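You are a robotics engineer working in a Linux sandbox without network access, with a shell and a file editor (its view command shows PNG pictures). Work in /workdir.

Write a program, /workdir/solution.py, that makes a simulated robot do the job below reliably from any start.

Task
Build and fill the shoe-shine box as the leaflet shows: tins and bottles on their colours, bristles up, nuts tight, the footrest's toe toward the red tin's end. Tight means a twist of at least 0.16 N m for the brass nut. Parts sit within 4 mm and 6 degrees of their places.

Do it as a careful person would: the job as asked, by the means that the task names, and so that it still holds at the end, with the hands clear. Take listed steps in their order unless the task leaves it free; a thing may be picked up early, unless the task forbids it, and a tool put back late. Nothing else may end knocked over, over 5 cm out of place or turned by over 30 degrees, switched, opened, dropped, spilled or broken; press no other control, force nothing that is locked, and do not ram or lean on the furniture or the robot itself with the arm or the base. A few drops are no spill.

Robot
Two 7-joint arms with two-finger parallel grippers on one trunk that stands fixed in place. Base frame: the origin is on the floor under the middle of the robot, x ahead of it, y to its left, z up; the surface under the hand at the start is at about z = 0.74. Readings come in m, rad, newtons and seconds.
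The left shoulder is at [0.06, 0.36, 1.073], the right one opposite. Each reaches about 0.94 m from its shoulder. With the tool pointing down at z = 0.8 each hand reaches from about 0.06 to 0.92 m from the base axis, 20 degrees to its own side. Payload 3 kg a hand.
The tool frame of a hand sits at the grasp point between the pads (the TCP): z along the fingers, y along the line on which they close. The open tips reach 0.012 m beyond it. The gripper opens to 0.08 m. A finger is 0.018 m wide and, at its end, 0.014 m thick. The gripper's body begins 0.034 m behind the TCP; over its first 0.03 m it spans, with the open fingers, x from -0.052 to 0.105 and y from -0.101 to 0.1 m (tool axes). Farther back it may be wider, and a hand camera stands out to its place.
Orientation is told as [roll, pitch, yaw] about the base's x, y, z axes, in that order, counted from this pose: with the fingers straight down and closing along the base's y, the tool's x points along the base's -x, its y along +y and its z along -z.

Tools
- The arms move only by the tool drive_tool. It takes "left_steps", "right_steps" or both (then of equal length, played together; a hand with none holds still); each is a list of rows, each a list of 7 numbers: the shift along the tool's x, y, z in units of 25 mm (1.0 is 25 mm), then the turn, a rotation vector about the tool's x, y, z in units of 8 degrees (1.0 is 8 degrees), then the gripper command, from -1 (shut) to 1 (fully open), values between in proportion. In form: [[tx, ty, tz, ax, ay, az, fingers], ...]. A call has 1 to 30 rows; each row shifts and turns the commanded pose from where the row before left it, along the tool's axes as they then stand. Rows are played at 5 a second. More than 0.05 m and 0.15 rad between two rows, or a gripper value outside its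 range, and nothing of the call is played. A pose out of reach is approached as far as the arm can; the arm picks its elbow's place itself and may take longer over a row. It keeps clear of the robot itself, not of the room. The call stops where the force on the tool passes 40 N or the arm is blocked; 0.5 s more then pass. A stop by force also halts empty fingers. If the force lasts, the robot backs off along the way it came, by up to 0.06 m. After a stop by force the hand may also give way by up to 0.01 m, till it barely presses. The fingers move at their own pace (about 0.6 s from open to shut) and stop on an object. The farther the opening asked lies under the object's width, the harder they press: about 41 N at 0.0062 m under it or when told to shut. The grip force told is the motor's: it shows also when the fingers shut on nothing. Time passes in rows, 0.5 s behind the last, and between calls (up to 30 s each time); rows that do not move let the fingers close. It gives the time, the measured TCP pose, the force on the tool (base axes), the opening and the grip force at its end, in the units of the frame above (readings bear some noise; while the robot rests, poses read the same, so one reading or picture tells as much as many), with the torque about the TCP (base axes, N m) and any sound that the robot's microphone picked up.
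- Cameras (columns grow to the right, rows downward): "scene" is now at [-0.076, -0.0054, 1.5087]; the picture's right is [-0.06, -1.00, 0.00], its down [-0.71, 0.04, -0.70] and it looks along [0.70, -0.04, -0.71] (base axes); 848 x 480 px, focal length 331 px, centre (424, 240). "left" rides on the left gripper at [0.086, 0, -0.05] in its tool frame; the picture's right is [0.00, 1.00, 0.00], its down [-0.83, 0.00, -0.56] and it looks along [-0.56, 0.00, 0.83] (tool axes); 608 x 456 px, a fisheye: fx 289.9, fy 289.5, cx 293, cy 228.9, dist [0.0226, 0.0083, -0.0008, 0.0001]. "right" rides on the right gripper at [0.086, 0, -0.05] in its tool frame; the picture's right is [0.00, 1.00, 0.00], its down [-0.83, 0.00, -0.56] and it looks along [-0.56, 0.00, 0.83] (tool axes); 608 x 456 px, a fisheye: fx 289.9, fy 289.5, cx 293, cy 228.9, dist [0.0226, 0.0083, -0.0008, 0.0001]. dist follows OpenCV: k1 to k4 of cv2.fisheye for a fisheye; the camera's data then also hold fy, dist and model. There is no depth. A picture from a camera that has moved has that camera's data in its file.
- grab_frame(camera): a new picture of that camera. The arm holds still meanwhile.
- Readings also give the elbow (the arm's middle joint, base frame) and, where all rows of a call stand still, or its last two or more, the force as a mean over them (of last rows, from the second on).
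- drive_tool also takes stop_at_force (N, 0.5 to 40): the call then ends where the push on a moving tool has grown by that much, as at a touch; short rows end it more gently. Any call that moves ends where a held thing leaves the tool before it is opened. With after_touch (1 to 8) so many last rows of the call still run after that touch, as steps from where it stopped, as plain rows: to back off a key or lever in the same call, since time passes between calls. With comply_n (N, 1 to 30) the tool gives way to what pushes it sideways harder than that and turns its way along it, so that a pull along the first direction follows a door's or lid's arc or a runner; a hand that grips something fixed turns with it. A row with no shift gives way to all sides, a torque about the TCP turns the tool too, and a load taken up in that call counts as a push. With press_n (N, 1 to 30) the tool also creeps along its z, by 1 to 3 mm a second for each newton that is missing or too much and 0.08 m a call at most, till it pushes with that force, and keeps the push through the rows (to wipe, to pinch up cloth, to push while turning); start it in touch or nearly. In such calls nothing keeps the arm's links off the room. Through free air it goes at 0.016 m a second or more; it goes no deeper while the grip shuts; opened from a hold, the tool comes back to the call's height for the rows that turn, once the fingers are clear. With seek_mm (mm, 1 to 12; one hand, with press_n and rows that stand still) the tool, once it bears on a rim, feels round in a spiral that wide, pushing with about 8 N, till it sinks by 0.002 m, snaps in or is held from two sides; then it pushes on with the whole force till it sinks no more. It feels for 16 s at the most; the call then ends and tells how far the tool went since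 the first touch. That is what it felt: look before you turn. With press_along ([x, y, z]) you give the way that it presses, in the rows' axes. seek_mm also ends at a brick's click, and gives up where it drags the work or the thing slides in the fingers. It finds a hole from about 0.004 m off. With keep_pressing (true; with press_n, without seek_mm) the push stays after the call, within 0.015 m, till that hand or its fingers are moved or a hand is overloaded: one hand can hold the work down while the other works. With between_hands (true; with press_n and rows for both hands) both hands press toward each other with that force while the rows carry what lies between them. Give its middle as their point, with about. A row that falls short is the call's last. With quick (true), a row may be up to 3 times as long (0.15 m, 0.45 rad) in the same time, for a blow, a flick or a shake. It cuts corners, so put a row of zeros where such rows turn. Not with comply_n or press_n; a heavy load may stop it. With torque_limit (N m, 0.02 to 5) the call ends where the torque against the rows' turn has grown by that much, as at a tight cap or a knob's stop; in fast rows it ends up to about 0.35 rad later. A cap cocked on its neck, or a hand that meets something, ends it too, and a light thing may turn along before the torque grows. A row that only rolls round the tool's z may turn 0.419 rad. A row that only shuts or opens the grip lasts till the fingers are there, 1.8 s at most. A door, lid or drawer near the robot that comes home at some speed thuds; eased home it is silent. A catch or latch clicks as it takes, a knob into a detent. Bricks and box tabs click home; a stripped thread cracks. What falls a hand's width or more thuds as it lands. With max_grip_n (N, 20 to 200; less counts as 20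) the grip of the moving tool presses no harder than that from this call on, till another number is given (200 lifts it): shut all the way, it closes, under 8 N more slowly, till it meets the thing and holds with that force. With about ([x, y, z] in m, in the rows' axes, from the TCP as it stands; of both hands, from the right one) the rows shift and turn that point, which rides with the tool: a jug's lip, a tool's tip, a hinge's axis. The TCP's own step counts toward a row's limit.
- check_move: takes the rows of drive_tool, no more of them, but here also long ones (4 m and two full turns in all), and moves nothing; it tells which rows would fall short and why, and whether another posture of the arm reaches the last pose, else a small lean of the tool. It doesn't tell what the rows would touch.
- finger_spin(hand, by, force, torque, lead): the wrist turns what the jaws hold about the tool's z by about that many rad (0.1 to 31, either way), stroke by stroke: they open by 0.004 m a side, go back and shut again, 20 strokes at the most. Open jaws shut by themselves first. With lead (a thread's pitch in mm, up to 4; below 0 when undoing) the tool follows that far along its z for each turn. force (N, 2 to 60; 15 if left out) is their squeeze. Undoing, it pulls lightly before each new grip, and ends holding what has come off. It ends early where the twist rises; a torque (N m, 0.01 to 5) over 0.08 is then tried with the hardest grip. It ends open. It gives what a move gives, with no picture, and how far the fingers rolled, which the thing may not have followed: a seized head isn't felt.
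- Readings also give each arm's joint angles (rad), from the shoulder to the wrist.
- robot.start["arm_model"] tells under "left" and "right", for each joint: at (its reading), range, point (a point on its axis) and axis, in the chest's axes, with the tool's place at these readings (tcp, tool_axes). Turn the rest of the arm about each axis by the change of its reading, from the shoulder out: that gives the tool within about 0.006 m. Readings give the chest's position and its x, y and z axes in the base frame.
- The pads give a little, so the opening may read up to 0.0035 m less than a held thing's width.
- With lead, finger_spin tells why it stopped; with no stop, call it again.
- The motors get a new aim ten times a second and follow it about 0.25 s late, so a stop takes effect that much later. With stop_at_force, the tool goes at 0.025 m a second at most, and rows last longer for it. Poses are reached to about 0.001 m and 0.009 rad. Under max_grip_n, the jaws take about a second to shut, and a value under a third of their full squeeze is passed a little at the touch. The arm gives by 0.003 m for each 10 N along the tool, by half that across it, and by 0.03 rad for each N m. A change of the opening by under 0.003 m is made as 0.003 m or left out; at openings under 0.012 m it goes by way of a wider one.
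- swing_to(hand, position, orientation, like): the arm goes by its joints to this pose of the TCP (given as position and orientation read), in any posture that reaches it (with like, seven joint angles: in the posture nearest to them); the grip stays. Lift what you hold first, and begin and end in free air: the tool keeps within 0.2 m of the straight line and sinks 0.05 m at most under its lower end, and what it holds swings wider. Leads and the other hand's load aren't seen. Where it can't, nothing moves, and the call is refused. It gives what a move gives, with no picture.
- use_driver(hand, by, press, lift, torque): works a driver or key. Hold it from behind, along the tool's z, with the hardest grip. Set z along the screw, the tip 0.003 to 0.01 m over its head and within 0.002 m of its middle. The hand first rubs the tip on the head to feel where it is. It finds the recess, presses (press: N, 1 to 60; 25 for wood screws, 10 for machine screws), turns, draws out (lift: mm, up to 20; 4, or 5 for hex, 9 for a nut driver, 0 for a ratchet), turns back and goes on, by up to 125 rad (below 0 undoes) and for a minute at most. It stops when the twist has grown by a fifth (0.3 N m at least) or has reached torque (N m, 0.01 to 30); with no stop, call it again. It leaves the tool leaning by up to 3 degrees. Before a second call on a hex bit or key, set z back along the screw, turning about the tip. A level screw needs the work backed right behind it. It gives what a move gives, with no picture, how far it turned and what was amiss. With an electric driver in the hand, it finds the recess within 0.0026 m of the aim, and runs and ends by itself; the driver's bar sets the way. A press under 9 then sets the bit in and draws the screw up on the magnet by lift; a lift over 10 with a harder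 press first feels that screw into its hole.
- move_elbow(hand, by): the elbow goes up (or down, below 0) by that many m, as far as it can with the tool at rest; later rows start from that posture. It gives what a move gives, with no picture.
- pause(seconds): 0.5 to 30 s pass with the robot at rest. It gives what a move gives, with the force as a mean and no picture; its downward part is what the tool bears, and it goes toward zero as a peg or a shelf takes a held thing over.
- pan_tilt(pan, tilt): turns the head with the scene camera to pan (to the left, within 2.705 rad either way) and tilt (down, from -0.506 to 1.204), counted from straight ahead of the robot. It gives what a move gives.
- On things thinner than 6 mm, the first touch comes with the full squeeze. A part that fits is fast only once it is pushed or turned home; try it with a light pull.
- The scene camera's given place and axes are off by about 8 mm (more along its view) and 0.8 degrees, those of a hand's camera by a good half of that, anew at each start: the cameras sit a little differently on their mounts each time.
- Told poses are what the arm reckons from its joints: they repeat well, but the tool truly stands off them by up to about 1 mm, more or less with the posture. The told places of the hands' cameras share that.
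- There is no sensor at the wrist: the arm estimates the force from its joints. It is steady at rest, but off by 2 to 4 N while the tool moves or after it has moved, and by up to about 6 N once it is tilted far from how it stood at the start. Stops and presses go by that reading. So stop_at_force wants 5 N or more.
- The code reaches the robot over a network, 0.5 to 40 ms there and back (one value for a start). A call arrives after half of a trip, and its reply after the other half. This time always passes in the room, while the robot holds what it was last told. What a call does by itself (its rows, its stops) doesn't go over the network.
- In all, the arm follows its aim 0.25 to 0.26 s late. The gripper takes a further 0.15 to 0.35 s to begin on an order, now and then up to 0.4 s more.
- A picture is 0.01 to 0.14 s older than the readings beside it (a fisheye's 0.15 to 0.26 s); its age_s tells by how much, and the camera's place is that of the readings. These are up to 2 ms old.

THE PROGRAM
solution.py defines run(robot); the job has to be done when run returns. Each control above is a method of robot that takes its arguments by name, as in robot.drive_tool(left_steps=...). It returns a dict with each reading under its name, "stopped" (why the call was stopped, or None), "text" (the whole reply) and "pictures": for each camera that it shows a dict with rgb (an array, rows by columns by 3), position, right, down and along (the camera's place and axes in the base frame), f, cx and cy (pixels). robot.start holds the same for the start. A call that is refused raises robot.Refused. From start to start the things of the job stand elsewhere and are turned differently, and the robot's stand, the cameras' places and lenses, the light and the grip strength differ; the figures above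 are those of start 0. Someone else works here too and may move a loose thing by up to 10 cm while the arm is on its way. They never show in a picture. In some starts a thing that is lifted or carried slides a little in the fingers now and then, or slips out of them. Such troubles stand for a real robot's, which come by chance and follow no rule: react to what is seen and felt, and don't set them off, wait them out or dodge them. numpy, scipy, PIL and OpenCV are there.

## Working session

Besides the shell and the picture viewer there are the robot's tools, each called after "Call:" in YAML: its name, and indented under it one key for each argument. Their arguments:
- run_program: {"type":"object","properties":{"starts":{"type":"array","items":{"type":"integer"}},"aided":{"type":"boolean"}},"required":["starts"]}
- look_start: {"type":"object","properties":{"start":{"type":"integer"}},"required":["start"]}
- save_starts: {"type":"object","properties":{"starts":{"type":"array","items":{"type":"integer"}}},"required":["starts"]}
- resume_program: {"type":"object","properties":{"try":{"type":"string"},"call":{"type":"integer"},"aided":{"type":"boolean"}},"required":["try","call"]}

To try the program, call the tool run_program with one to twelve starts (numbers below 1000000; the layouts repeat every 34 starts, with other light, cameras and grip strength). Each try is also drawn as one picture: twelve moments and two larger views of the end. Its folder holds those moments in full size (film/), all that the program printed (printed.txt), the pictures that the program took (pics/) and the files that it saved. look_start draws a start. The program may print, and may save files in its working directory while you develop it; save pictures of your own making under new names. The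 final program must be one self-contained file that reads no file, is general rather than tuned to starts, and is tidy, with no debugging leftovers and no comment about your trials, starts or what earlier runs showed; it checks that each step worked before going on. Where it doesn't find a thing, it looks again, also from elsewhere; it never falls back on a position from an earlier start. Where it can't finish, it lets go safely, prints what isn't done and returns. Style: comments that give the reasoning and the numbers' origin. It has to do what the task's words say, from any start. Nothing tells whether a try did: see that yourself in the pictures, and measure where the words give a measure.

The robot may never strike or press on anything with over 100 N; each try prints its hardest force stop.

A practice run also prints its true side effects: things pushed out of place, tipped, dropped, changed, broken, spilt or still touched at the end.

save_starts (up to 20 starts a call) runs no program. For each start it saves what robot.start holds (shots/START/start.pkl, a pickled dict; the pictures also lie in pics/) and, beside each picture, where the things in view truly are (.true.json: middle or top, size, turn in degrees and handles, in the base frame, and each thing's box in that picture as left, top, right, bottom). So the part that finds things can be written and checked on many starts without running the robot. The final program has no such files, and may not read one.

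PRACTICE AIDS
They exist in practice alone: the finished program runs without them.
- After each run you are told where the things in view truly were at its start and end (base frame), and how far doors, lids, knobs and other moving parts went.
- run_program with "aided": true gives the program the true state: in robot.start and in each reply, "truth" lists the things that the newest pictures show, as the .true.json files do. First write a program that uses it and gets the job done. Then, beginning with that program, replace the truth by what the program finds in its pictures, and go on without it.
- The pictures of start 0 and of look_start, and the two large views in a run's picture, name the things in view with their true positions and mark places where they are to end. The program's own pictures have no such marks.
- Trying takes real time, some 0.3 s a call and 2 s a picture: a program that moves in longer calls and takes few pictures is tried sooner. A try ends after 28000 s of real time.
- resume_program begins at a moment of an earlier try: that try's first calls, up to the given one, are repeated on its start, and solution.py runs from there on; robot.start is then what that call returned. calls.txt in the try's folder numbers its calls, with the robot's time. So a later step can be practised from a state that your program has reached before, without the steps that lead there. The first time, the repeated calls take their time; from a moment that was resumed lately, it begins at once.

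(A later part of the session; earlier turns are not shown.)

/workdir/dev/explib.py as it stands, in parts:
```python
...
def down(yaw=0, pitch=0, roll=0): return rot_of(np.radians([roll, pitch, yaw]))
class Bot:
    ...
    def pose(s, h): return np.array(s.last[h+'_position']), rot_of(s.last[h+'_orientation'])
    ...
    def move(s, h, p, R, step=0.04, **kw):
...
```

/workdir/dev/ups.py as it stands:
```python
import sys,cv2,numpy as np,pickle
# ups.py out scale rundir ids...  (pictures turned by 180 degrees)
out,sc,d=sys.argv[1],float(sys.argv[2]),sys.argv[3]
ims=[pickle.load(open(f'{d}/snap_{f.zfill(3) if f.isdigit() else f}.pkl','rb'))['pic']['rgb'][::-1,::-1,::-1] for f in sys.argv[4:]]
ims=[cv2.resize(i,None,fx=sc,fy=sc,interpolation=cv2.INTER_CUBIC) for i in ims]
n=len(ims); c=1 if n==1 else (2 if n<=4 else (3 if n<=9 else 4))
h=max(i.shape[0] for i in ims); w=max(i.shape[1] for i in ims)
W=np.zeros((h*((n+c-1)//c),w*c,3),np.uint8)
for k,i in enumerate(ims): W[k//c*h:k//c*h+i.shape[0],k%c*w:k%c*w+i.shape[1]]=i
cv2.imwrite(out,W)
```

View /tmp/a.png

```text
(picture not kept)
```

```bash
cd /workdir; python3 dev/ups.py /tmp/a.png 1.5 runs/004_start0 7 11 15 18
```

```text
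(no output)
```

View /tmp/a.png

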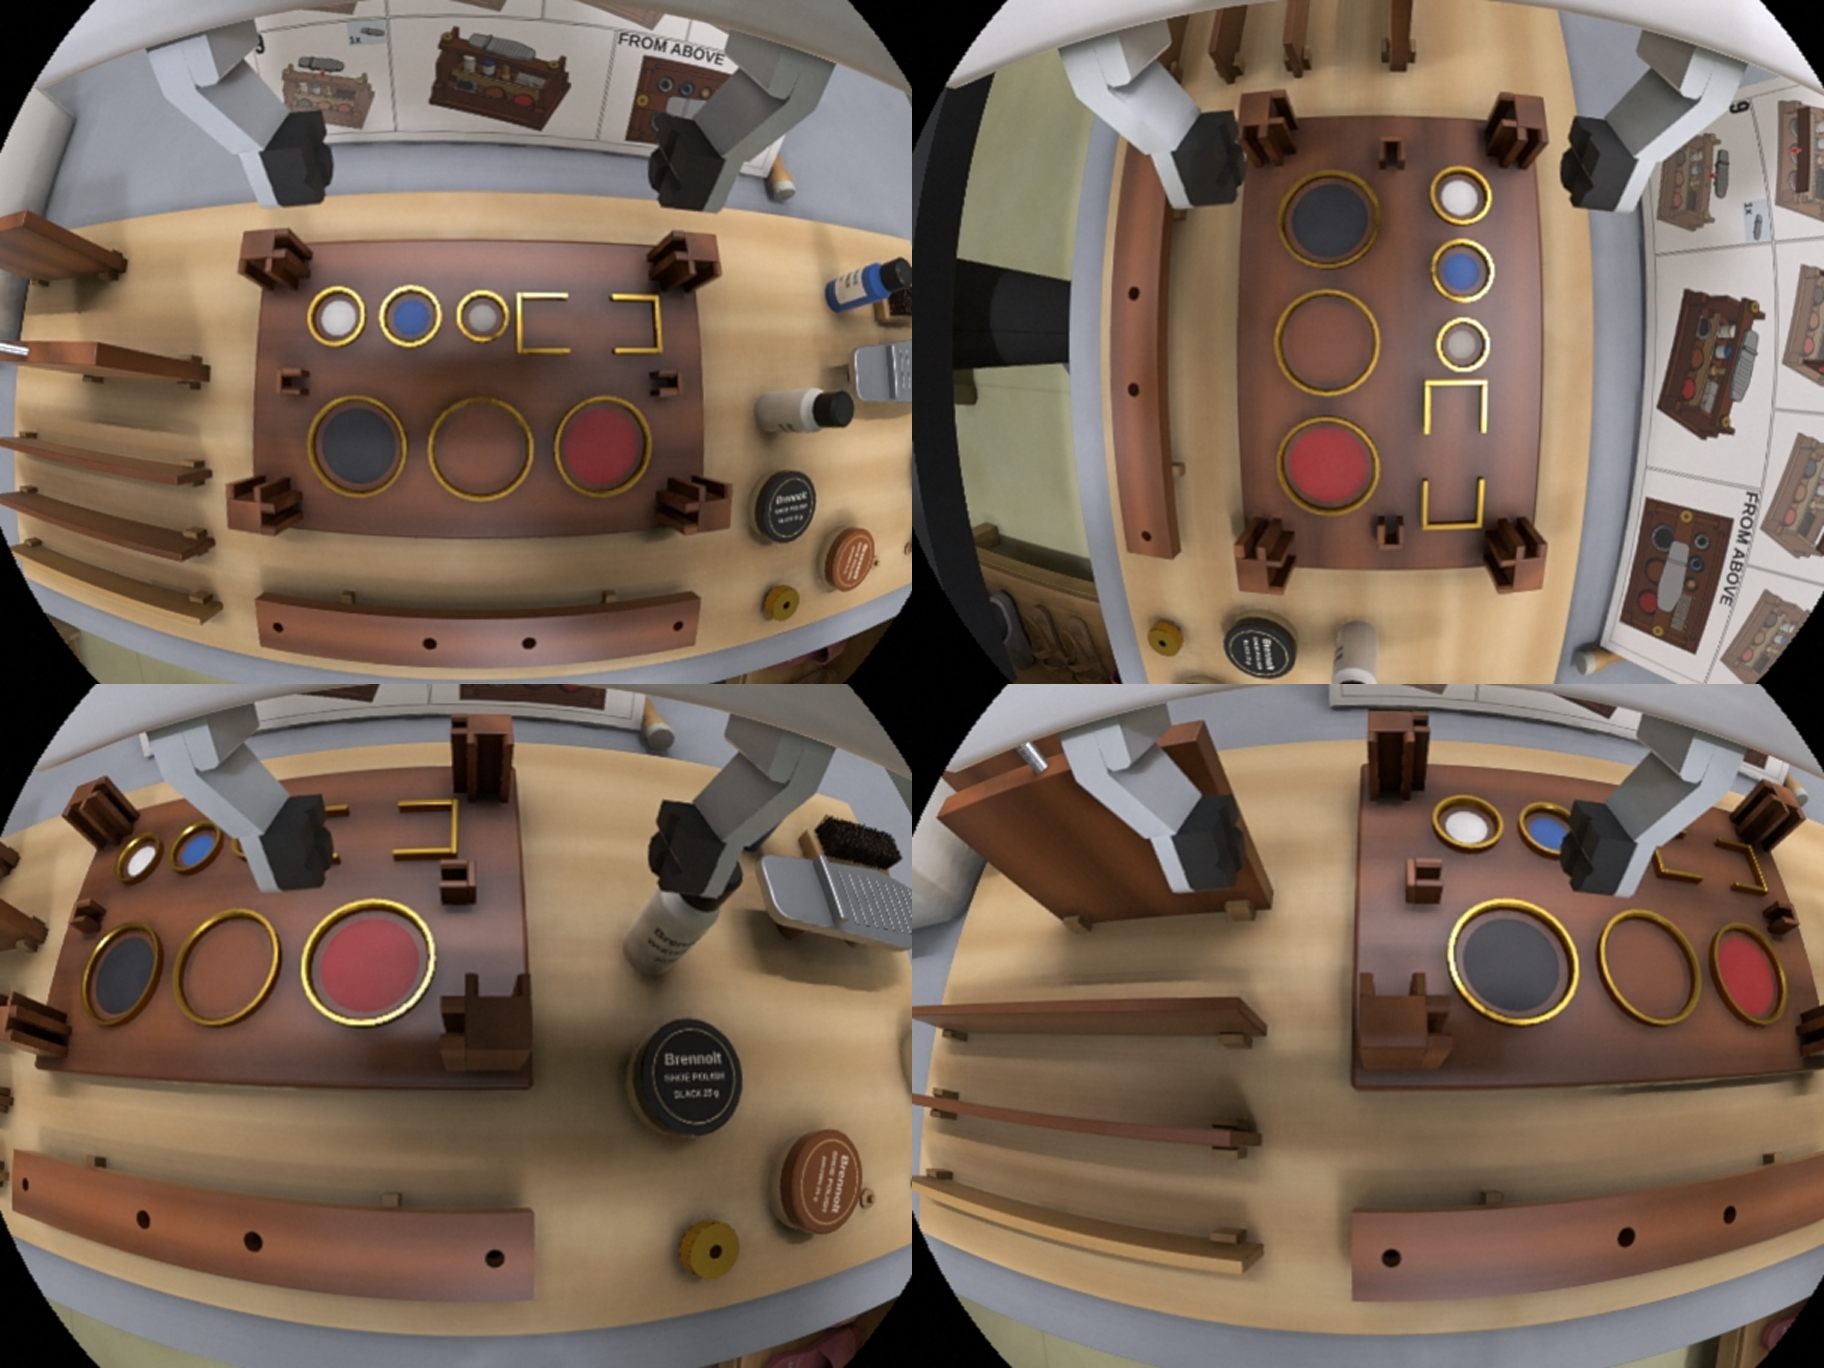

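```bash
cd /workdir; python3 dev/ups.py /tmp/a.png 1.5 runs/004_start0 19 20 21 22; python3 - <<'E'
import pickle
d=pickle.load(open('/workdir/runs/004_start0/snap_020.pkl','rb'))
print({k:v for k,v in d['pic'].items() if k!='rgb'})
print(d['truth'])
print(d['reading']['text'])
E
```

```text
{'position': array([ 0.6246, -0.3793,  0.968 ]), 'right': array([-3.e-04,  1.e+00, -1.e-04]), 'down': array([9.848e-01, 3.000e-04, 1.737e-01]), 'along': array([ 0.1737, -0.    , -0.9848]), 'f': 289.9, 'cx': 293.0, 'cy': 228.9, 'fy': 289.5, 'dist': array([ 0.0226,  0.0083, -0.0008,  0.0001]), 'model': 'fisheye', 'age_s': 0.226}
[{'name': 'side board', 'centre': [0.54, 0.26, 0.773], 'size': [0.23, 0.006, 0.042], 'yaw': -90.0, 'tilt': 0, 'foot_top_z': [0.752, 0.794]}, {'name': 'end board', 'centre': [0.66, 0.215, 0.821], 'size': [0.133, 0.012, 0.138], 'yaw': -90.0, 'tilt': 0, 'foot_top_z': [0.752, 0.89]}, {'name': 'side board', 'centre': [0.59, 0.26, 0.773], 'size': [0.23, 0.006, 0.042], 'yaw': -90.0, 'tilt': 0, 'foot_top_z': [0.752, 0.794]}, {'name': 'end board', 'centre': [0.745, 0.315, 0.821], 'size': [0.133, 0.012, 0.138], 'yaw': -90.0, 'tilt': 0, 'foot_top_z': [0.752, 0.89]}, {'name': 'pale divider', 'centre': [0.49, 0.26, 0.768], 'size': [0.233, 0.006, 0.032], 'yaw': -90.0, 'tilt': 0, 'foot_top_z': [0.752, 0.784]}, {'name': 'small black polish tin', 'centre': [0.565, -0.255, 0.763], 'size': [0.052, 0.052, 0.022], 'yaw': -90.0, 'tilt': 0, 'foot_top_z': [0.752, 0.774]}, {'name': 'small brown polish tin', 'centre': [0.509, -0.332, 0.763], 'size': [0.052, 0.052, 0.022], 'yaw': 161.0, 'tilt': 0, 'foot_top_z': [0.752, 0.774]}, {'name': 'small red polish tin', 'centre': [0.566, -0.46, 0.763], 'size': [0.052, 0.052, 0.022], 'yaw': 140.0, 'tilt': 0, 'foot_top_z': [0.752, 0.774]}, {'name':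 'white lotion bottle', 'centre': [0.633, -0.249, 0.791], 'size': [0.028, 0.028, 0.078], 'yaw': -88.0, 'tilt': 0, 'foot_top_z': [0.752, 0.83]}, {'name': 'blue lotion bottle', 'centre': [0.722, -0.336, 0.791], 'size': [0.028, 0.028, 0.078], 'yaw': 122.0, 'tilt': 0, 'foot_top_z': [0.752, 0.83]}, {'name': 'round dauber', 'centre': [0.839, -0.297, 0.75], 'size': [0.022, 0.022, 0.058], 'yaw': 87.0, 'tilt': 94, 'foot_top_z': [0.732, 0.768]}, {'name': 'buffing brush', 'centre': [0.717, -0.429, 0.768], 'size': [0.083, 0.028, 0.033], 'yaw': -88.0, 'tilt': 0, 'foot_top_z': [0.752, 0.785]}, {'name': 'bridge board', 'centre': [0.495, -0.04, 0.769], 'size': [0.286, 0.036, 0.014], 'yaw': -90.0, 'tilt': 0, 'foot_top_z': [0.762, 0.776]}, {'name': 'cast footrest', 'centre': [0.655, -0.382, 0.778], 'size': [0.153, 0.053, 0.046], 'yaw': -90.0, 'tilt': 0, 'foot_top_z': [0.755, 0.801]}, {'name': 'brass nut', 'centre': [0.496, -0.458, 0.76], 'size': [0.027, 0.026, 0.016], 'yaw': -52.0, 'tilt': 0, 'foot_top_z': [0.752, 0.768]}, {'name': 'brass nut', 'centre': [0.486, -0.266, 0.76], 'size': [0.027, 0.026, 0.016], 'yaw': -47.0, 'tilt': 0, 'foot_top_z': [0.752, 0.768]}]
time: 63.4
left_position: [0.4502, 0.4495, 1.1004]
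left_orientation: [0.0, 0.001, 0.0]
left_wrist_force: [-0.7, 0.6, -0.5]
left_torque: [0.02, 0.17, 0.07]
left_finger_gap: 0.08
left_grasp_force: 0.1
left_joint angles: [0.033, -0.489, -0.232, 2.471, -0.119, 1.15, -0.124]
left_elbow: [-0.017, 0.3808, 1.3899]
right_position: [0.6823, -0.3797, 0.8858]
right_orientation: [0.0, 0.422, -0.002]
right_wrist_force: [0.0, -1.3, -2.2]
right_torque: [0.11, 0.03, -0.16]
right_finger_gap: 0.08
right_grasp_force: 0.0
right_joint angles: [0.052, 0.696, -0.103, 1.487, 0.051, 1.384, -0.061]
right_elbow: [0.326, -0.355, 1.2631]
right joints allow a turn about the tool's z of: [2.443, -3.84]
chest position: [-0.0002, 0.0002, 1.073]
chest axes: [[1.0, 0.0, 0.0001], [0.0, 1.0, 0.0], [-0.0001, 0.0, 1.0]]
head pan, tilt: [-0.061, 0.796]
```

View /tmp/a.png

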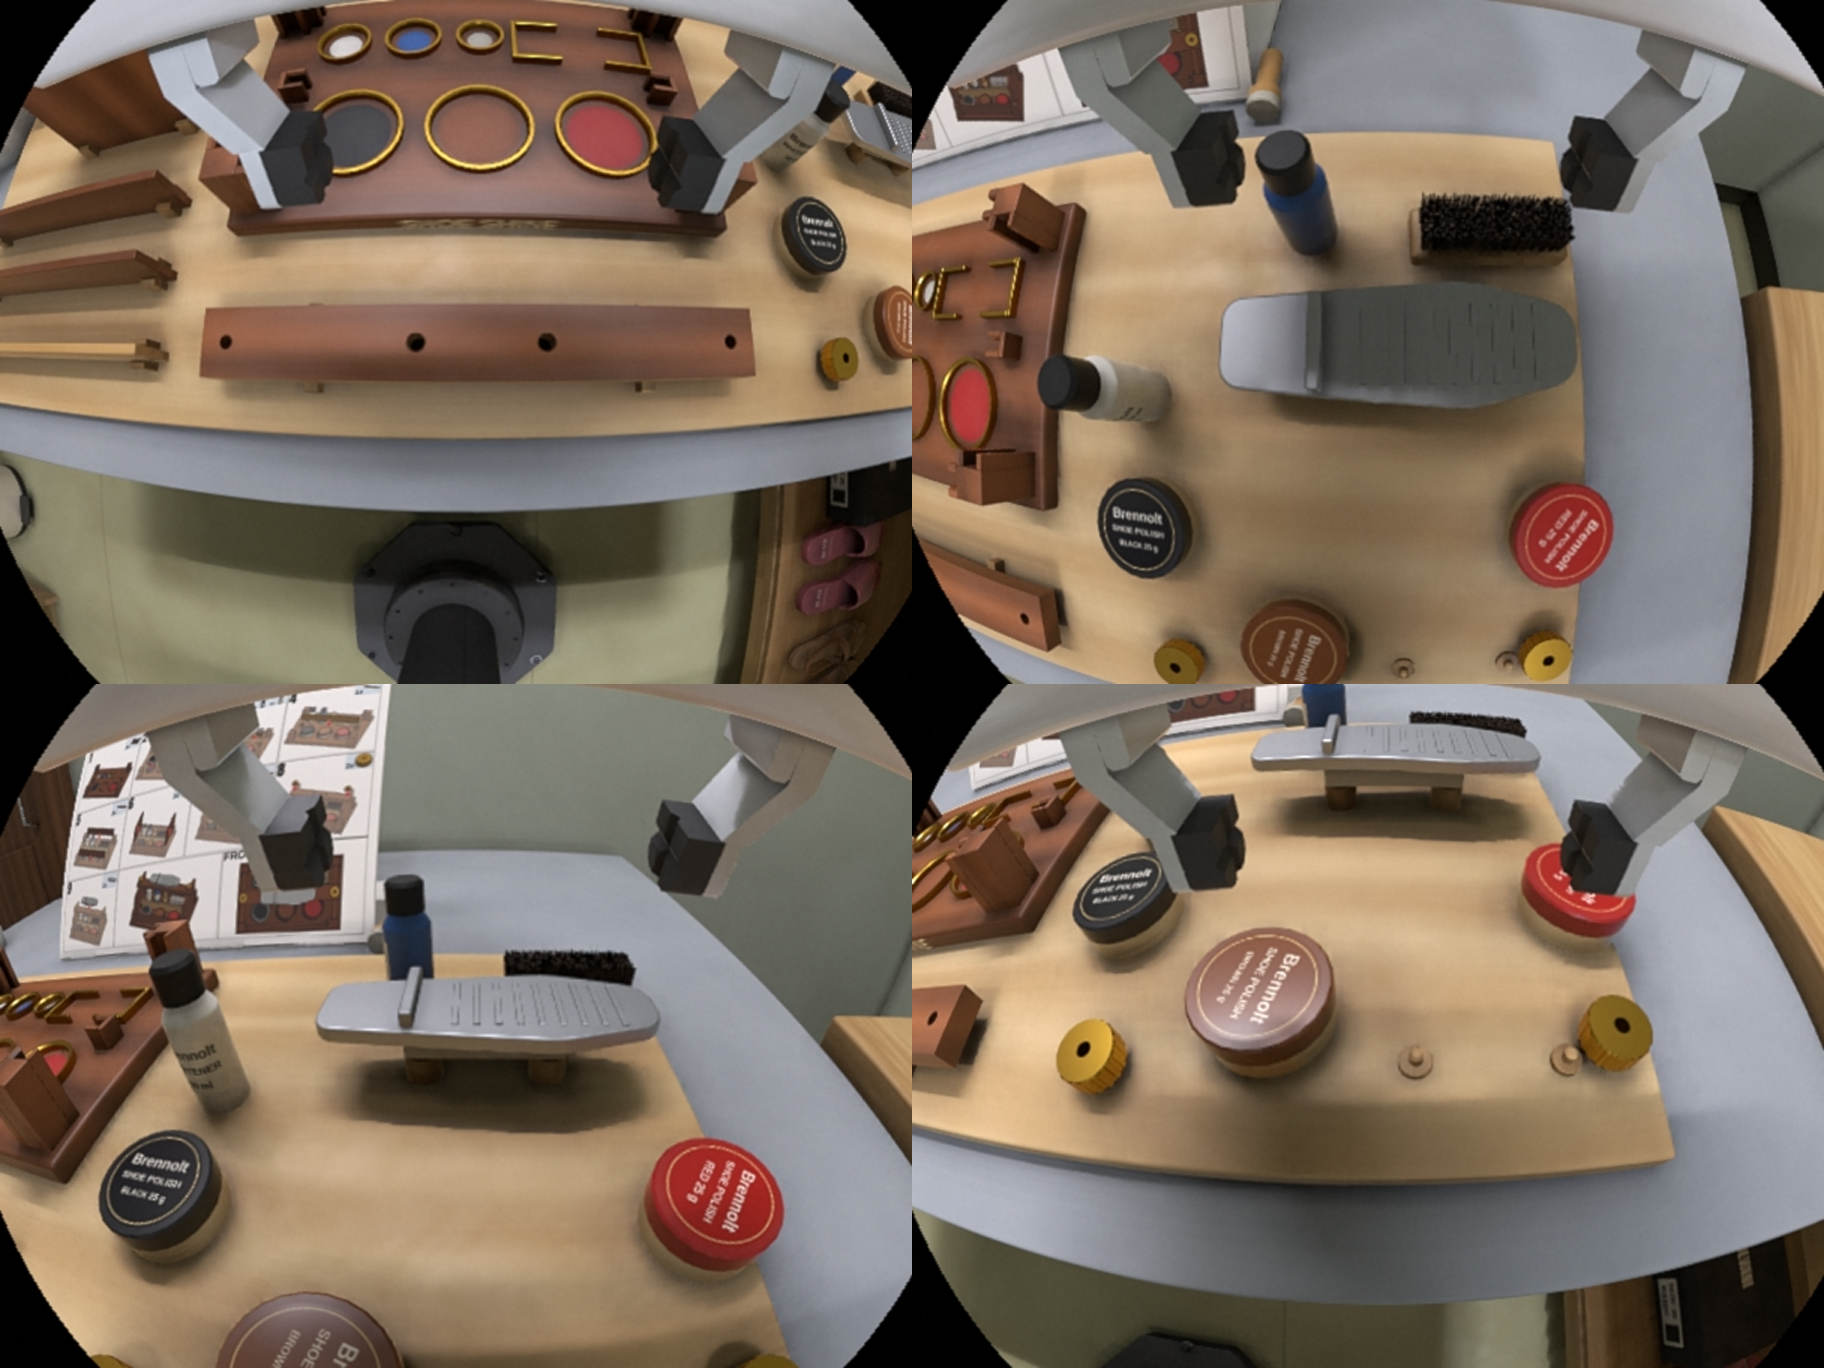

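View /workdir/runs/004_start0/film.png

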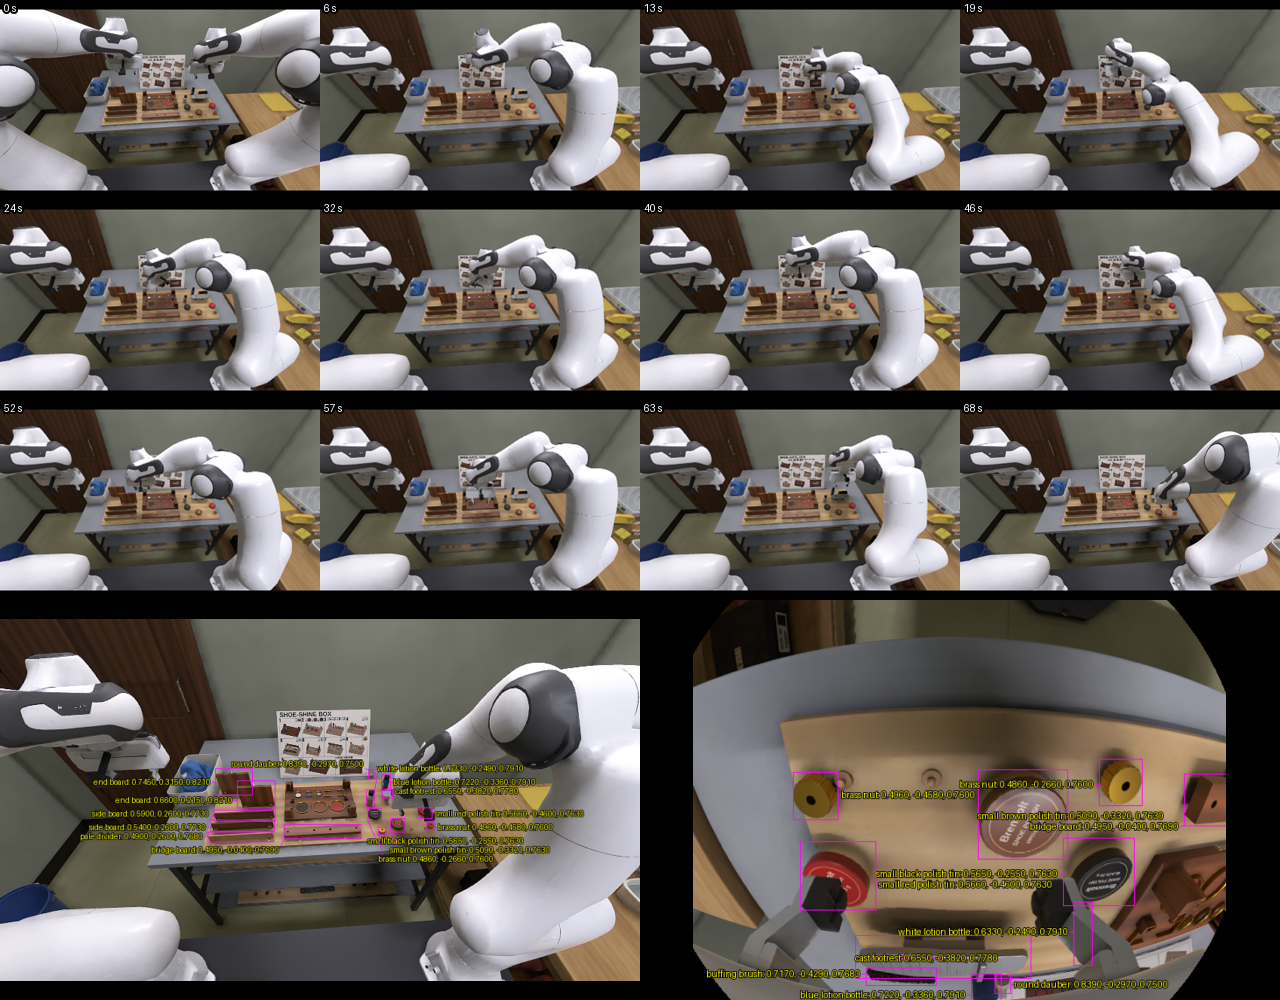

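```bash
cd /workdir; cat > dev/e3.py <<'E'
def run(robot):
    b = Bot(robot); h='right'
    def show(tag,p,R):
        q,Q=b.pose(h)
        print(tag, ((q-p)*1000).round(1), np.degrees(Rot.from_matrix(Q@R.T).as_rotvec()).round(2), b.last[h+'_wrist_force'], b.last['time'])
    for p,R in [([0.65,-0.05,0.9],down()),([0.6,-0.3,0.9],down(yaw=60))]:
        p=np.array(p)
        b.move(h,p,R)
        for i in range(2):
            b.last=robot.pause(seconds=0.5); show('pause',p,R)
        for i in range(2):
            b.last=robot.drive_tool(right_steps=[[0,0,0,0,0,0,1]]); show('zero',p,R)
        for i in range(6):
            b.last=robot.drive_tool(right_steps=[[0.3/25,0,0,0,0,0,1]]); show('x+.3',p,R)
        for i in range(6):
            b.last=robot.drive_tool(right_steps=[[-0.3/25,0,0,0,0,0,1]]); show('x-.3',p,R)
        for i in range(5):
            b.last=robot.drive_tool(right_steps=[[0,0,0,0,0,0.15/8,1]]); show('az+.15',p,R)
        for i in range(4):
            b.move(h,p,R)
        b.last=robot.drive_tool(right_steps=[[0,0,-1,0,0,0,1]]); show('up',p,R)
        b.last=robot.drive_tool(right_steps=[[0,0,0.1,0,0,0,1]]*10); show('down',p,R)
        b.last=robot.drive_tool(right_steps=[[0,0,0.1,0,0,0,1]]*10,stop_at_force=8); show('down',p,R)
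    print(robot.check_move(right_steps=[[-20,0,0,0,0,0,1]]))
E
cat dev/explib.py dev/e3.py > solution.py; python3 - <<'E'
import json
for i in range(0,34,4):
    for c in ('left','right','scene'):
        d=json.load(open(f'/workdir/shots/{i}/pics/000_{c}.json')); print(i,c,{k:d.get(k) for k in ('f','fy','cx','cy','dist')})
E
```

```text
0 left {'f': 289.9, 'fy': 289.5, 'cx': 293.0, 'cy': 228.9, 'dist': [0.0226, 0.0083, -0.0008, 0.0001]}
0 right {'f': 289.9, 'fy': 289.5, 'cx': 293.0, 'cy': 228.9, 'dist': [0.0226, 0.0083, -0.0008, 0.0001]}
0 scene {'f': 330.8, 'fy': None, 'cx': 424.0, 'cy': 240.0, 'dist': None}
4 left {'f': 289.9, 'fy': 289.5, 'cx': 293.0, 'cy': 228.9, 'dist': [0.0226, 0.0083, -0.0008, 0.0001]}
4 right {'f': 289.9, 'fy': 289.5, 'cx': 293.0, 'cy': 228.9, 'dist': [0.0226, 0.0083, -0.0008, 0.0001]}
4 scene {'f': 357.0, 'fy': None, 'cx': 424.0, 'cy': 240.0, 'dist': None}
8 left {'f': 289.9, 'fy': 289.5, 'cx': 293.0, 'cy': 228.9, 'dist': [0.0226, 0.0083, -0.0008, 0.0001]}
8 right {'f': 289.9, 'fy': 289.5, 'cx': 293.0, 'cy': 228.9, 'dist': [0.0226, 0.0083, -0.0008, 0.0001]}
8 scene {'f': 293.6, 'fy': None, 'cx': 424.0, 'cy': 240.0, 'dist': None}
12 left {'f': 289.9, 'fy': 289.5, 'cx': 293.0, 'cy': 228.9, 'dist': [0.0226, 0.0083, -0.0008, 0.0001]}
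12 right {'f': 289.9, 'fy': 289.5, 'cx': 293.0, 'cy': 228.9, 'dist': [0.0226, 0.0083, -0.0008, 0.0001]}
12 scene {'f': 327.5, 'fy': None, 'cx': 424.0, 'cy': 240.0, 'dist': None}
16 left {'f': 289.9, 'fy': 289.5, 'cx': 293.0, 'cy': 228.9, 'dist': [0.0226, 0.0083, -0.0008, 0.0001]}
16 right {'f': 289.9, 'fy': 289.5, 'cx': 293.0, 'cy': 228.9, 'dist': [0.0226, 0.0083, -0.0008, 0.0001]}
16 scene {'f': 347.7, 'fy': None, 'cx': 424.0, 'cy': 240.0, 'dist': None}
20 left {'f': 289.9, 'fy': 289.5, 'cx': 293.0, 'cy': 228.9, 'dist': [0.0226, 0.0083, -0.0008, 0.0001]}
20 right {'f': 289.9, 'fy': 289.5, 'cx': 293.0, 'cy': 228.9, 'dist': [0.0226, 0.0083, -0.0008, 0.0001]}
20 scene {'f': 327.2, 'fy': None, 'cx': 424.0, 'cy': 240.0, 'dist': None}
24 left {'f': 289.9, 'fy': 289.5, 'cx': 293.0, 'cy': 228.9, 'dist': [0.0226, 0.0083, -0.0008, 0.0001]}
24 right {'f': 289.9, 'fy': 289.5, 'cx': 293.0, 'cy': 228.9, 'dist': [0.0226, 0.0083, -0.0008, 0.0001]}
24 scene {'f': 296.9, 'fy': None, 'cx': 424.0, 'cy': 240.0, 'dist': None}
28 left {'f': 289.9, 'fy': 289.5, 'cx': 293.0, 'cy': 228.9, 'dist': [0.0226, 0.0083, -0.0008, 0.0001]}
28 right {'f': 289.9, 'fy': 289.5, 'cx': 293.0, 'cy': 228.9, 'dist': [0.0226, 0.0083, -0.0008, 0.0001]}
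28 scene {'f': 287.0, 'fy': None, 'cx': 424.0, 'cy': 240.0, 'dist': None}
32 left {'f': 289.9, 'fy': 289.5, 'cx': 293.0, 'cy': 228.9, 'dist': [0.0226, 0.0083, -0.0008, 0.0001]}
32 right {'f': 289.9, 'fy': 289.5, 'cx': 293.0, 'cy': 228.9, 'dist': [0.0226, 0.0083, -0.0008, 0.0001]}
32 scene {'f': 317.5, 'fy': None, 'cx': 424.0, 'cy': 240.0, 'dist': None}
```

Call:
run_program:
  starts: [0]

```text
start 0: the program ran to its end; ended at 54 s after 59 calls; force stops 0; side effects: none; picture: runs/005_start0/film.png
truly, at the start (base frame, m): side board middle [0.54, 0.26, 0.773], turned -90.0 degrees; end board middle [0.66, 0.215, 0.821], turned -90.0 degrees; side board middle [0.59, 0.26, 0.773], turned -90.0 degrees; end board middle [0.745, 0.315, 0.821], turned -90.0 degrees; pale divider middle [0.49, 0.26, 0.768], turned -90.0 degrees; small black polish tin middle [0.565, -0.255, 0.763], turned -90.0 degrees; small brown polish tin middle [0.509, -0.332, 0.763], turned 161.0 degrees; small red polish tin middle [0.566, -0.46, 0.763], turned 140.0 degrees; white lotion bottle middle [0.633, -0.249, 0.791], turned -88.0 degrees; blue lotion bottle middle [0.722, -0.336, 0.791], turned 122.0 degrees; round dauber middle [0.839, -0.297, 0.75], turned 87.0 degrees; buffing brush middle [0.717, -0.429, 0.768], turned -88.0 degrees; bridge board middle [0.495, -0.04, 0.769], turned -90.0 degrees; cast footrest middle [0.655, -0.382, 0.778], turned -90.0 degrees; brass nut middle [0.496, -0.458, 0.76], turned -52.0 degrees; brass nut middle [0.486, -0.266, 0.76], turned -47.0 degrees
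truly, at the end (base frame, m): side board middle [0.54, 0.26, 0.773], turned -90.0 degrees; end board middle [0.66, 0.215, 0.821], turned -90.0 degrees; side board middle [0.59, 0.26, 0.773], turned -90.0 degrees; end board middle [0.745, 0.315, 0.821], turned -90.0 degrees; pale divider middle [0.49, 0.26, 0.768], turned -90.0 degrees; small black polish tin middle [0.565, -0.255, 0.763], turned -90.0 degrees; small brown polish tin middle [0.509, -0.332, 0.763], turned 161.0 degrees; small red polish tin middle [0.566, -0.46, 0.763], turned 140.0 degrees; white lotion bottle middle [0.633, -0.249, 0.791], turned -88.0 degrees; blue lotion bottle middle [0.722, -0.336, 0.791], turned 122.0 degrees; round dauber middle [0.839, -0.297, 0.75], turned 87.0 degrees; buffing brush middle [0.717, -0.429, 0.768], turned -88.0 degrees; bridge board middle [0.495, -0.04, 0.769], turned -90.0 degrees; cast footrest middle [0.655, -0.382, 0.778], turned -90.0 degrees; brass nut middle [0.496, -0.458, 0.76], turned -52.0 degrees; brass nut middle [0.486, -0.266, 0.76], turned -47.0 degrees
-0.11] [0.3, 0.7, -0.5] 25.1
down [ -0.2   0.  -25.2] [ 0.    0.   -0.11] [-0.2, 2.2, 0.0] 27.6
move right [ 0.6 -0.3  0.9] err [ 0.6 -0.3 -0.1] [ 0.25 -0.14  0.22] None [0.4, 0.8, -2.9] [] 29.8
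pause [ 0.7 -0.3 -0.4] [ 0.1  -0.06 -0.13] [-0.1, 0.4, -2.6] 30.8
pause [ 0.7 -0.2 -0.4] [ 0.1  -0.06 -0.13] [0.1, 0.5, -2.6] 31.8
zero [ 0.7 -0.2 -0.4] [ 0.1  -0.06 -0.13] [-0.1, 0.5, -2.6] 32.5
zero [ 0.7 -0.2 -0.4] [ 0.1  -0.06 -0.13] [-0.2, 0.3, -2.5] 33.2
x+.3 [ 0.7 -0.2 -0.4] [ 0.1  -0.06 -0.13] [-0.2, 0.6, -2.8] 33.9
x+.3 [ 0.7 -0.2 -0.4] [ 0.1  -0.06 -0.13] [-0.3, 0.5, -2.7] 34.6
x+.3 [ 0.6 -1.3 -0.4] [ 0.1  -0.06 -0.13] [0.1, 0.6, -2.8] 35.3
x+.3 [ 0.7 -1.2 -0.4] [ 0.1  -0.06 -0.13] [0.0, 0.5, -2.7] 36.0
x+.3 [-0.5 -1.1 -0.4] [ 0.1  -0.06 -0.13] [-0.1, 0.8, -2.3] 36.7
x+.3 [-0.4 -1.1 -0.4] [ 0.1  -0.06 -0.13] [-0.1, 0.9, -2.5] 37.4
x-.3 [-0.4 -1.1 -0.4] [ 0.1  -0.06 -0.13] [0.0, 0.9, -2.4] 38.1
x-.3 [-0.4 -1.1 -0.4] [ 0.1  -0.06 -0.13] [0.0, 0.7, -2.6] 38.9
x-.3 [-0.4 -1.1 -0.4] [ 0.1  -0.06 -0.13] [0.0, 0.8, -2.5] 39.6
x-.3 [ 1.  -1.3 -0.2] [ 0.1  -0.06 -0.13] [-0.1, 1.1, -2.0] 40.3
x-.3 [ 0.8 -0.2 -0.4] [ 0.1  -0.06 -0.13] [-0.4, 1.0, -2.2] 41.0
x-.3 [ 0.8 -0.2 -0.5] [ 0.1  -0.06 -0.13] [-0.6, 1.0, -2.3] 41.7
az+.15 [ 0.8 -0.2 -0.4] [ 0.1  -0.06 -0.13] [-0.5, 0.8, -2.4] 42.4
az+.15 [ 0.8 -0.2 -0.5] [ 0.1  -0.06 -0.13] [-0.5, 0.9, -2.5] 43.1
az+.15 [ 0.8 -0.2 -0.5] [ 0.1  -0.06 -0.13] [-0.6, 0.8, -2.2] 43.8
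az+.15 [ 0.8 -0.2 -0.4] [ 0.1  -0.06 -0.58] [-1.0, 0.6, -2.4] 44.5
az+.15 [ 0.8 -0.2 -0.4] [ 0.1  -0.06 -0.58] [-1.1, 0.5, -2.2] 45.2
move right [ 0.6 -0.3  0.9] err [-0.6 -0.2  0.4] [ 0.1  -0.06 -0.01] None [-1.0, 0.5, -2.5] [] 45.9
move right [ 0.6 -0.3  0.9] err [ 0.7 -0.3 -0.4] [ 0.1  -0.06 -0.07] None [-0.5, 0.3, -2.3] [] 46.6
move right [ 0.6 -0.3  0.9] err [-0.4  0.7  0.5] [-0.44 -0.08 -0.13] None [-0.2, -0.1, -2.0] [] 47.4
move right [ 0.6 -0.3  0.9] err [ 0.  -0.1 -0.6] [ 0.16  0.5  -0.13] None [0.1, 0.0, -1.6] [] 48.0
up [-0.1 -0.5 24.2] [ 0.1   0.4  -0.13] [0.5, 0.0, -1.5] 48.8
down [ 0.3 -0.5  0.1] [ 0.1   0.4  -0.13] [-0.3, 0.9, -0.6] 51.3
down [  0.   -0.1 -25. ] [ 0.1   0.4  -0.13] [0.6, 1.1, -1.4] 53.8
{'stopped': None, 'text': 'right hand would fall short: row 1 (row 1: the arm is stretched; short by 0.142 m and 0.0 rad; no clear posture reaches the last pose from here)', 'right hand would fall short': 'row 1 (row 1: the arm is stretched; short by 0.142 m and 0.0 rad; no clear posture reaches the last pose from here)', 'pictures': {}}
```

```bash
cd /workdir; cat runs/005_start0/printed.txt | cut -c1-700
```

```text
move right [ 0.65 -0.05  0.9 ] err [-0.3 -1.2  1.1] [0. 0. 0.] None [1.1, 0.0, -1.0] [] 2.9
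pause [-0.3 -1.2  0.8] [0. 0. 0.] [0.9, 0.1, -1.2] 3.9
pause [-0.3 -1.2  0.8] [0. 0. 0.] [0.9, 0.2, -1.2] 4.9
zero [-0.1  0.  -0.2] [0. 0. 0.] [1.0, -0.6, -1.1] 6.4
zero [ 0.   0.  -0.1] [0. 0. 0.] [0.9, -0.4, -1.2] 7.1
x+.3 [0. 0. 0.] [0. 0. 0.] [1.0, -0.5, -1.2] 7.8
x+.3 [ 0.   0.  -0.1] [0. 0. 0.] [0.9, -0.4, -1.2] 8.5
x+.3 [-1.3  0.1 -0.3] [0. 0. 0.] [1.1, 0.0, -1.5] 9.2
x+.3 [-1.2  0.1 -0.3] [0. 0. 0.] [1.0, 0.1, -1.6] 9.9
x+.3 [-1.3  0.1 -0.3] [0. 0. 0.] [1.2, -0.1, -1.5] 10.6
x+.3 [-2.  -0.2 -0.4] [0. 0. 0.] [1.2, 0.0, -2.0] 11.3
x-.3 [-1.2  0.2 -0.1] [0. 0. 0.] [1.0, 0.1, -1.9] 12.0
x-.3 [-1.2  0.2  0. ] [0. 0. 0.] [1.0, 0.1, -1.8] 12.7
x-.3 [-1.2  0.2  0. ] [0. 0. 0.] [0.8, 0.0, -2.0] 13.4
x-.3 [ 0.1  0.1 -0.1] [0. 0. 0.] [0.9, -0.1, -1.3] 14.2
x-.3 [-0.4  0.3  0.1] [0. 0. 0.] [0.9, 0.0, -1.5] 14.8
x-.3 [ 0.6  0.3 -0.1] [0. 0. 0.] [1.1, -0.5, -1.4] 15.6
az+.15 [ 0.5  0.3 -0.2] [0. 0. 0.] [1.0, -0.5, -1.4] 16.3
az+.15 [ 0.5  0.3 -0.1] [0. 0. 0.] [1.0, -0.5, -1.6] 17.0
az+.15 [ 0.5  0.3 -0.1] [ 0.    0.   -0.52] [1.3, -0.3, -1.4] 17.7
az+.15 [ 0.5  0.3 -0.1] [ 0.    0.   -0.52] [1.2, -0.4, -1.3] 18.4
az+.15 [ 0.5  0.3 -0.1] [ 0.    0.   -0.52] [1.3, -0.2, -1.2] 19.1
move right [ 0.65 -0.05  0.9 ] err [-0.7  0.1  0.1] [ 0.    0.   -0.52] None [0.7, -0.5, -1.5] [] 19.8
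move right [ 0.65 -0.05  0.9 ] err [ 0.1 -0.6  0.4] [0.  0.  0.4] None [0.3, -0.7, -1.8] [] 20.5
move right [ 0.65 -0.05  0.9 ] err [ 0.1  0.4 -0.5] [ 0.    0.   -0.11] None [0.4, -0.3, -2.2] [] 21.2
move right [ 0.65 -0.05  0.9 ] err [ 0.2 -0.2  0.1] [ 0.    0.   -0.11] None [0.6, -0.4, -1.7] [] 21.9
up [ 0.1 -0.5 24.7] [ 0.    0.   -0.11] [0.7, 0.8, -1.4] 22.6
down [0.2 0.  0. ] [ 0.    0.   -0.11] [0.3, 0.7, -0.5] 25.1
down [ -0.2   0.  -25.2] [ 0.    0.   -0.11] [-0.2, 2.2, 0.0] 27.6
move right [ 0.6 -0.3  0.9] err [ 0.6 -0.3 -0.1] [ 0.25 -0.14  0.22] None [0.4, 0.8, -2.9] [] 29.8
pause [ 0.7 -0.3 -0.4] [ 0.1  -0.06 -0.13] [-0.1, 0.4, -2.6] 30.8
pause [ 0.7 -0.2 -0.4] [ 0.1  -0.06 -0.13] [0.1, 0.5, -2.6] 31.8
zero [ 0.7 -0.2 -0.4] [ 0.1  -0.06 -0.13] [-0.1, 0.5, -2.6] 32.5
zero [ 0.7 -0.2 -0.4] [ 0.1  -0.06 -0.13] [-0.2, 0.3, -2.5] 33.2
x+.3 [ 0.7 -0.2 -0.4] [ 0.1  -0.06 -0.13] [-0.2, 0.6, -2.8] 33.9
x+.3 [ 0.7 -0.2 -0.4] [ 0.1  -0.06 -0.13] [-0.3, 0.5, -2.7] 34.6
x+.3 [ 0.6 -1.3 -0.4] [ 0.1  -0.06 -0.13] [0.1, 0.6, -2.8] 35.3
x+.3 [ 0.7 -1.2 -0.4] [ 0.1  -0.06 -0.13] [0.0, 0.5, -2.7] 36.0
x+.3 [-0.5 -1.1 -0.4] [ 0.1  -0.06 -0.13] [-0.1, 0.8, -2.3] 36.7
x+.3 [-0.4 -1.1 -0.4] [ 0.1  -0.06 -0.13] [-0.1, 0.9, -2.5] 37.4
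x-.3 [-0.4 -1.1 -0.4] [ 0.1  -0.06 -0.13] [0.0, 0.9, -2.4] 38.1
x-.3 [-0.4 -1.1 -0.4] [ 0.1  -0.06 -0.13] [0.0, 0.7, -2.6] 38.9
x-.3 [-0.4 -1.1 -0.4] [ 0.1  -0.06 -0.13] [0.0, 0.8, -2.5] 39.6
x-.3 [ 1.  -1.3 -0.2] [ 0.1  -0.06 -0.13] [-0.1, 1.1, -2.0] 40.3
x-.3 [ 0.8 -0.2 -0.4] [ 0.1  -0.06 -0.13] [-0.4, 1.0, -2.2] 41.0
x-.3 [ 0.8 -0.2 -0.5] [ 0.1  -0.06 -0.13] [-0.6, 1.0, -2.3] 41.7
az+.15 [ 0.8 -0.2 -0.4] [ 0.1  -0.06 -0.13] [-0.5, 0.8, -2.4] 42.4
az+.15 [ 0.8 -0.2 -0.5] [ 0.1  -0.06 -0.13] [-0.5, 0.9, -2.5] 43.1
az+.15 [ 0.8 -0.2 -0.5] [ 0.1  -0.06 -0.13] [-0.6, 0.8, -2.2] 43.8
az+.15 [ 0.8 -0.2 -0.4] [ 0.1  -0.06 -0.58] [-1.0, 0.6, -2.4] 44.5
az+.15 [ 0.8 -0.2 -0.4] [ 0.1  -0.06 -0.58] [-1.1, 0.5, -2.2] 45.2
move right [ 0.6 -0.3  0.9] err [-0.6 -0.2  0.4] [ 0.1  -0.06 -0.01] None [-1.0, 0.5, -2.5] [] 45.9
move right [ 0.6 -0.3  0.9] err [ 0.7 -0.3 -0.4] [ 0.1  -0.06 -0.07] None [-0.5, 0.3, -2.3] [] 46.6
move right [ 0.6 -0.3  0.9] err [-0.4  0.7  0.5] [-0.44 -0.08 -0.13] None [-0.2, -0.1, -2.0] [] 47.4
move right [ 0.6 -0.3  0.9] err [ 0.  -0.1 -0.6] [ 0.16  0.5  -0.13] None [0.1, 0.0, -1.6] [] 48.0
up [-0.1 -0.5 24.2] [ 0.1   0.4  -0.13] [0.5, 0.0, -1.5] 48.8
down [ 0.3 -0.5  0.1] [ 0.1   0.4  -0.13] [-0.3, 0.9, -0.6] 51.3
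down [  0.   -0.1 -25. ] [ 0.1   0.4  -0.13] [0.6, 1.1, -1.4] 53.8
{'stopped': None, 'text': 'right hand would fall short: row 1 (row 1: the arm is stretched; short by 0.142 m and 0.0 rad; no clear posture reaches the last pose from here)', 'right hand would fall short': 'row 1 (row 1: the arm is stretched; short by 0.142 m and 0.0 rad; no clear posture reaches the last pose from here)', 'pictures': {}}
```

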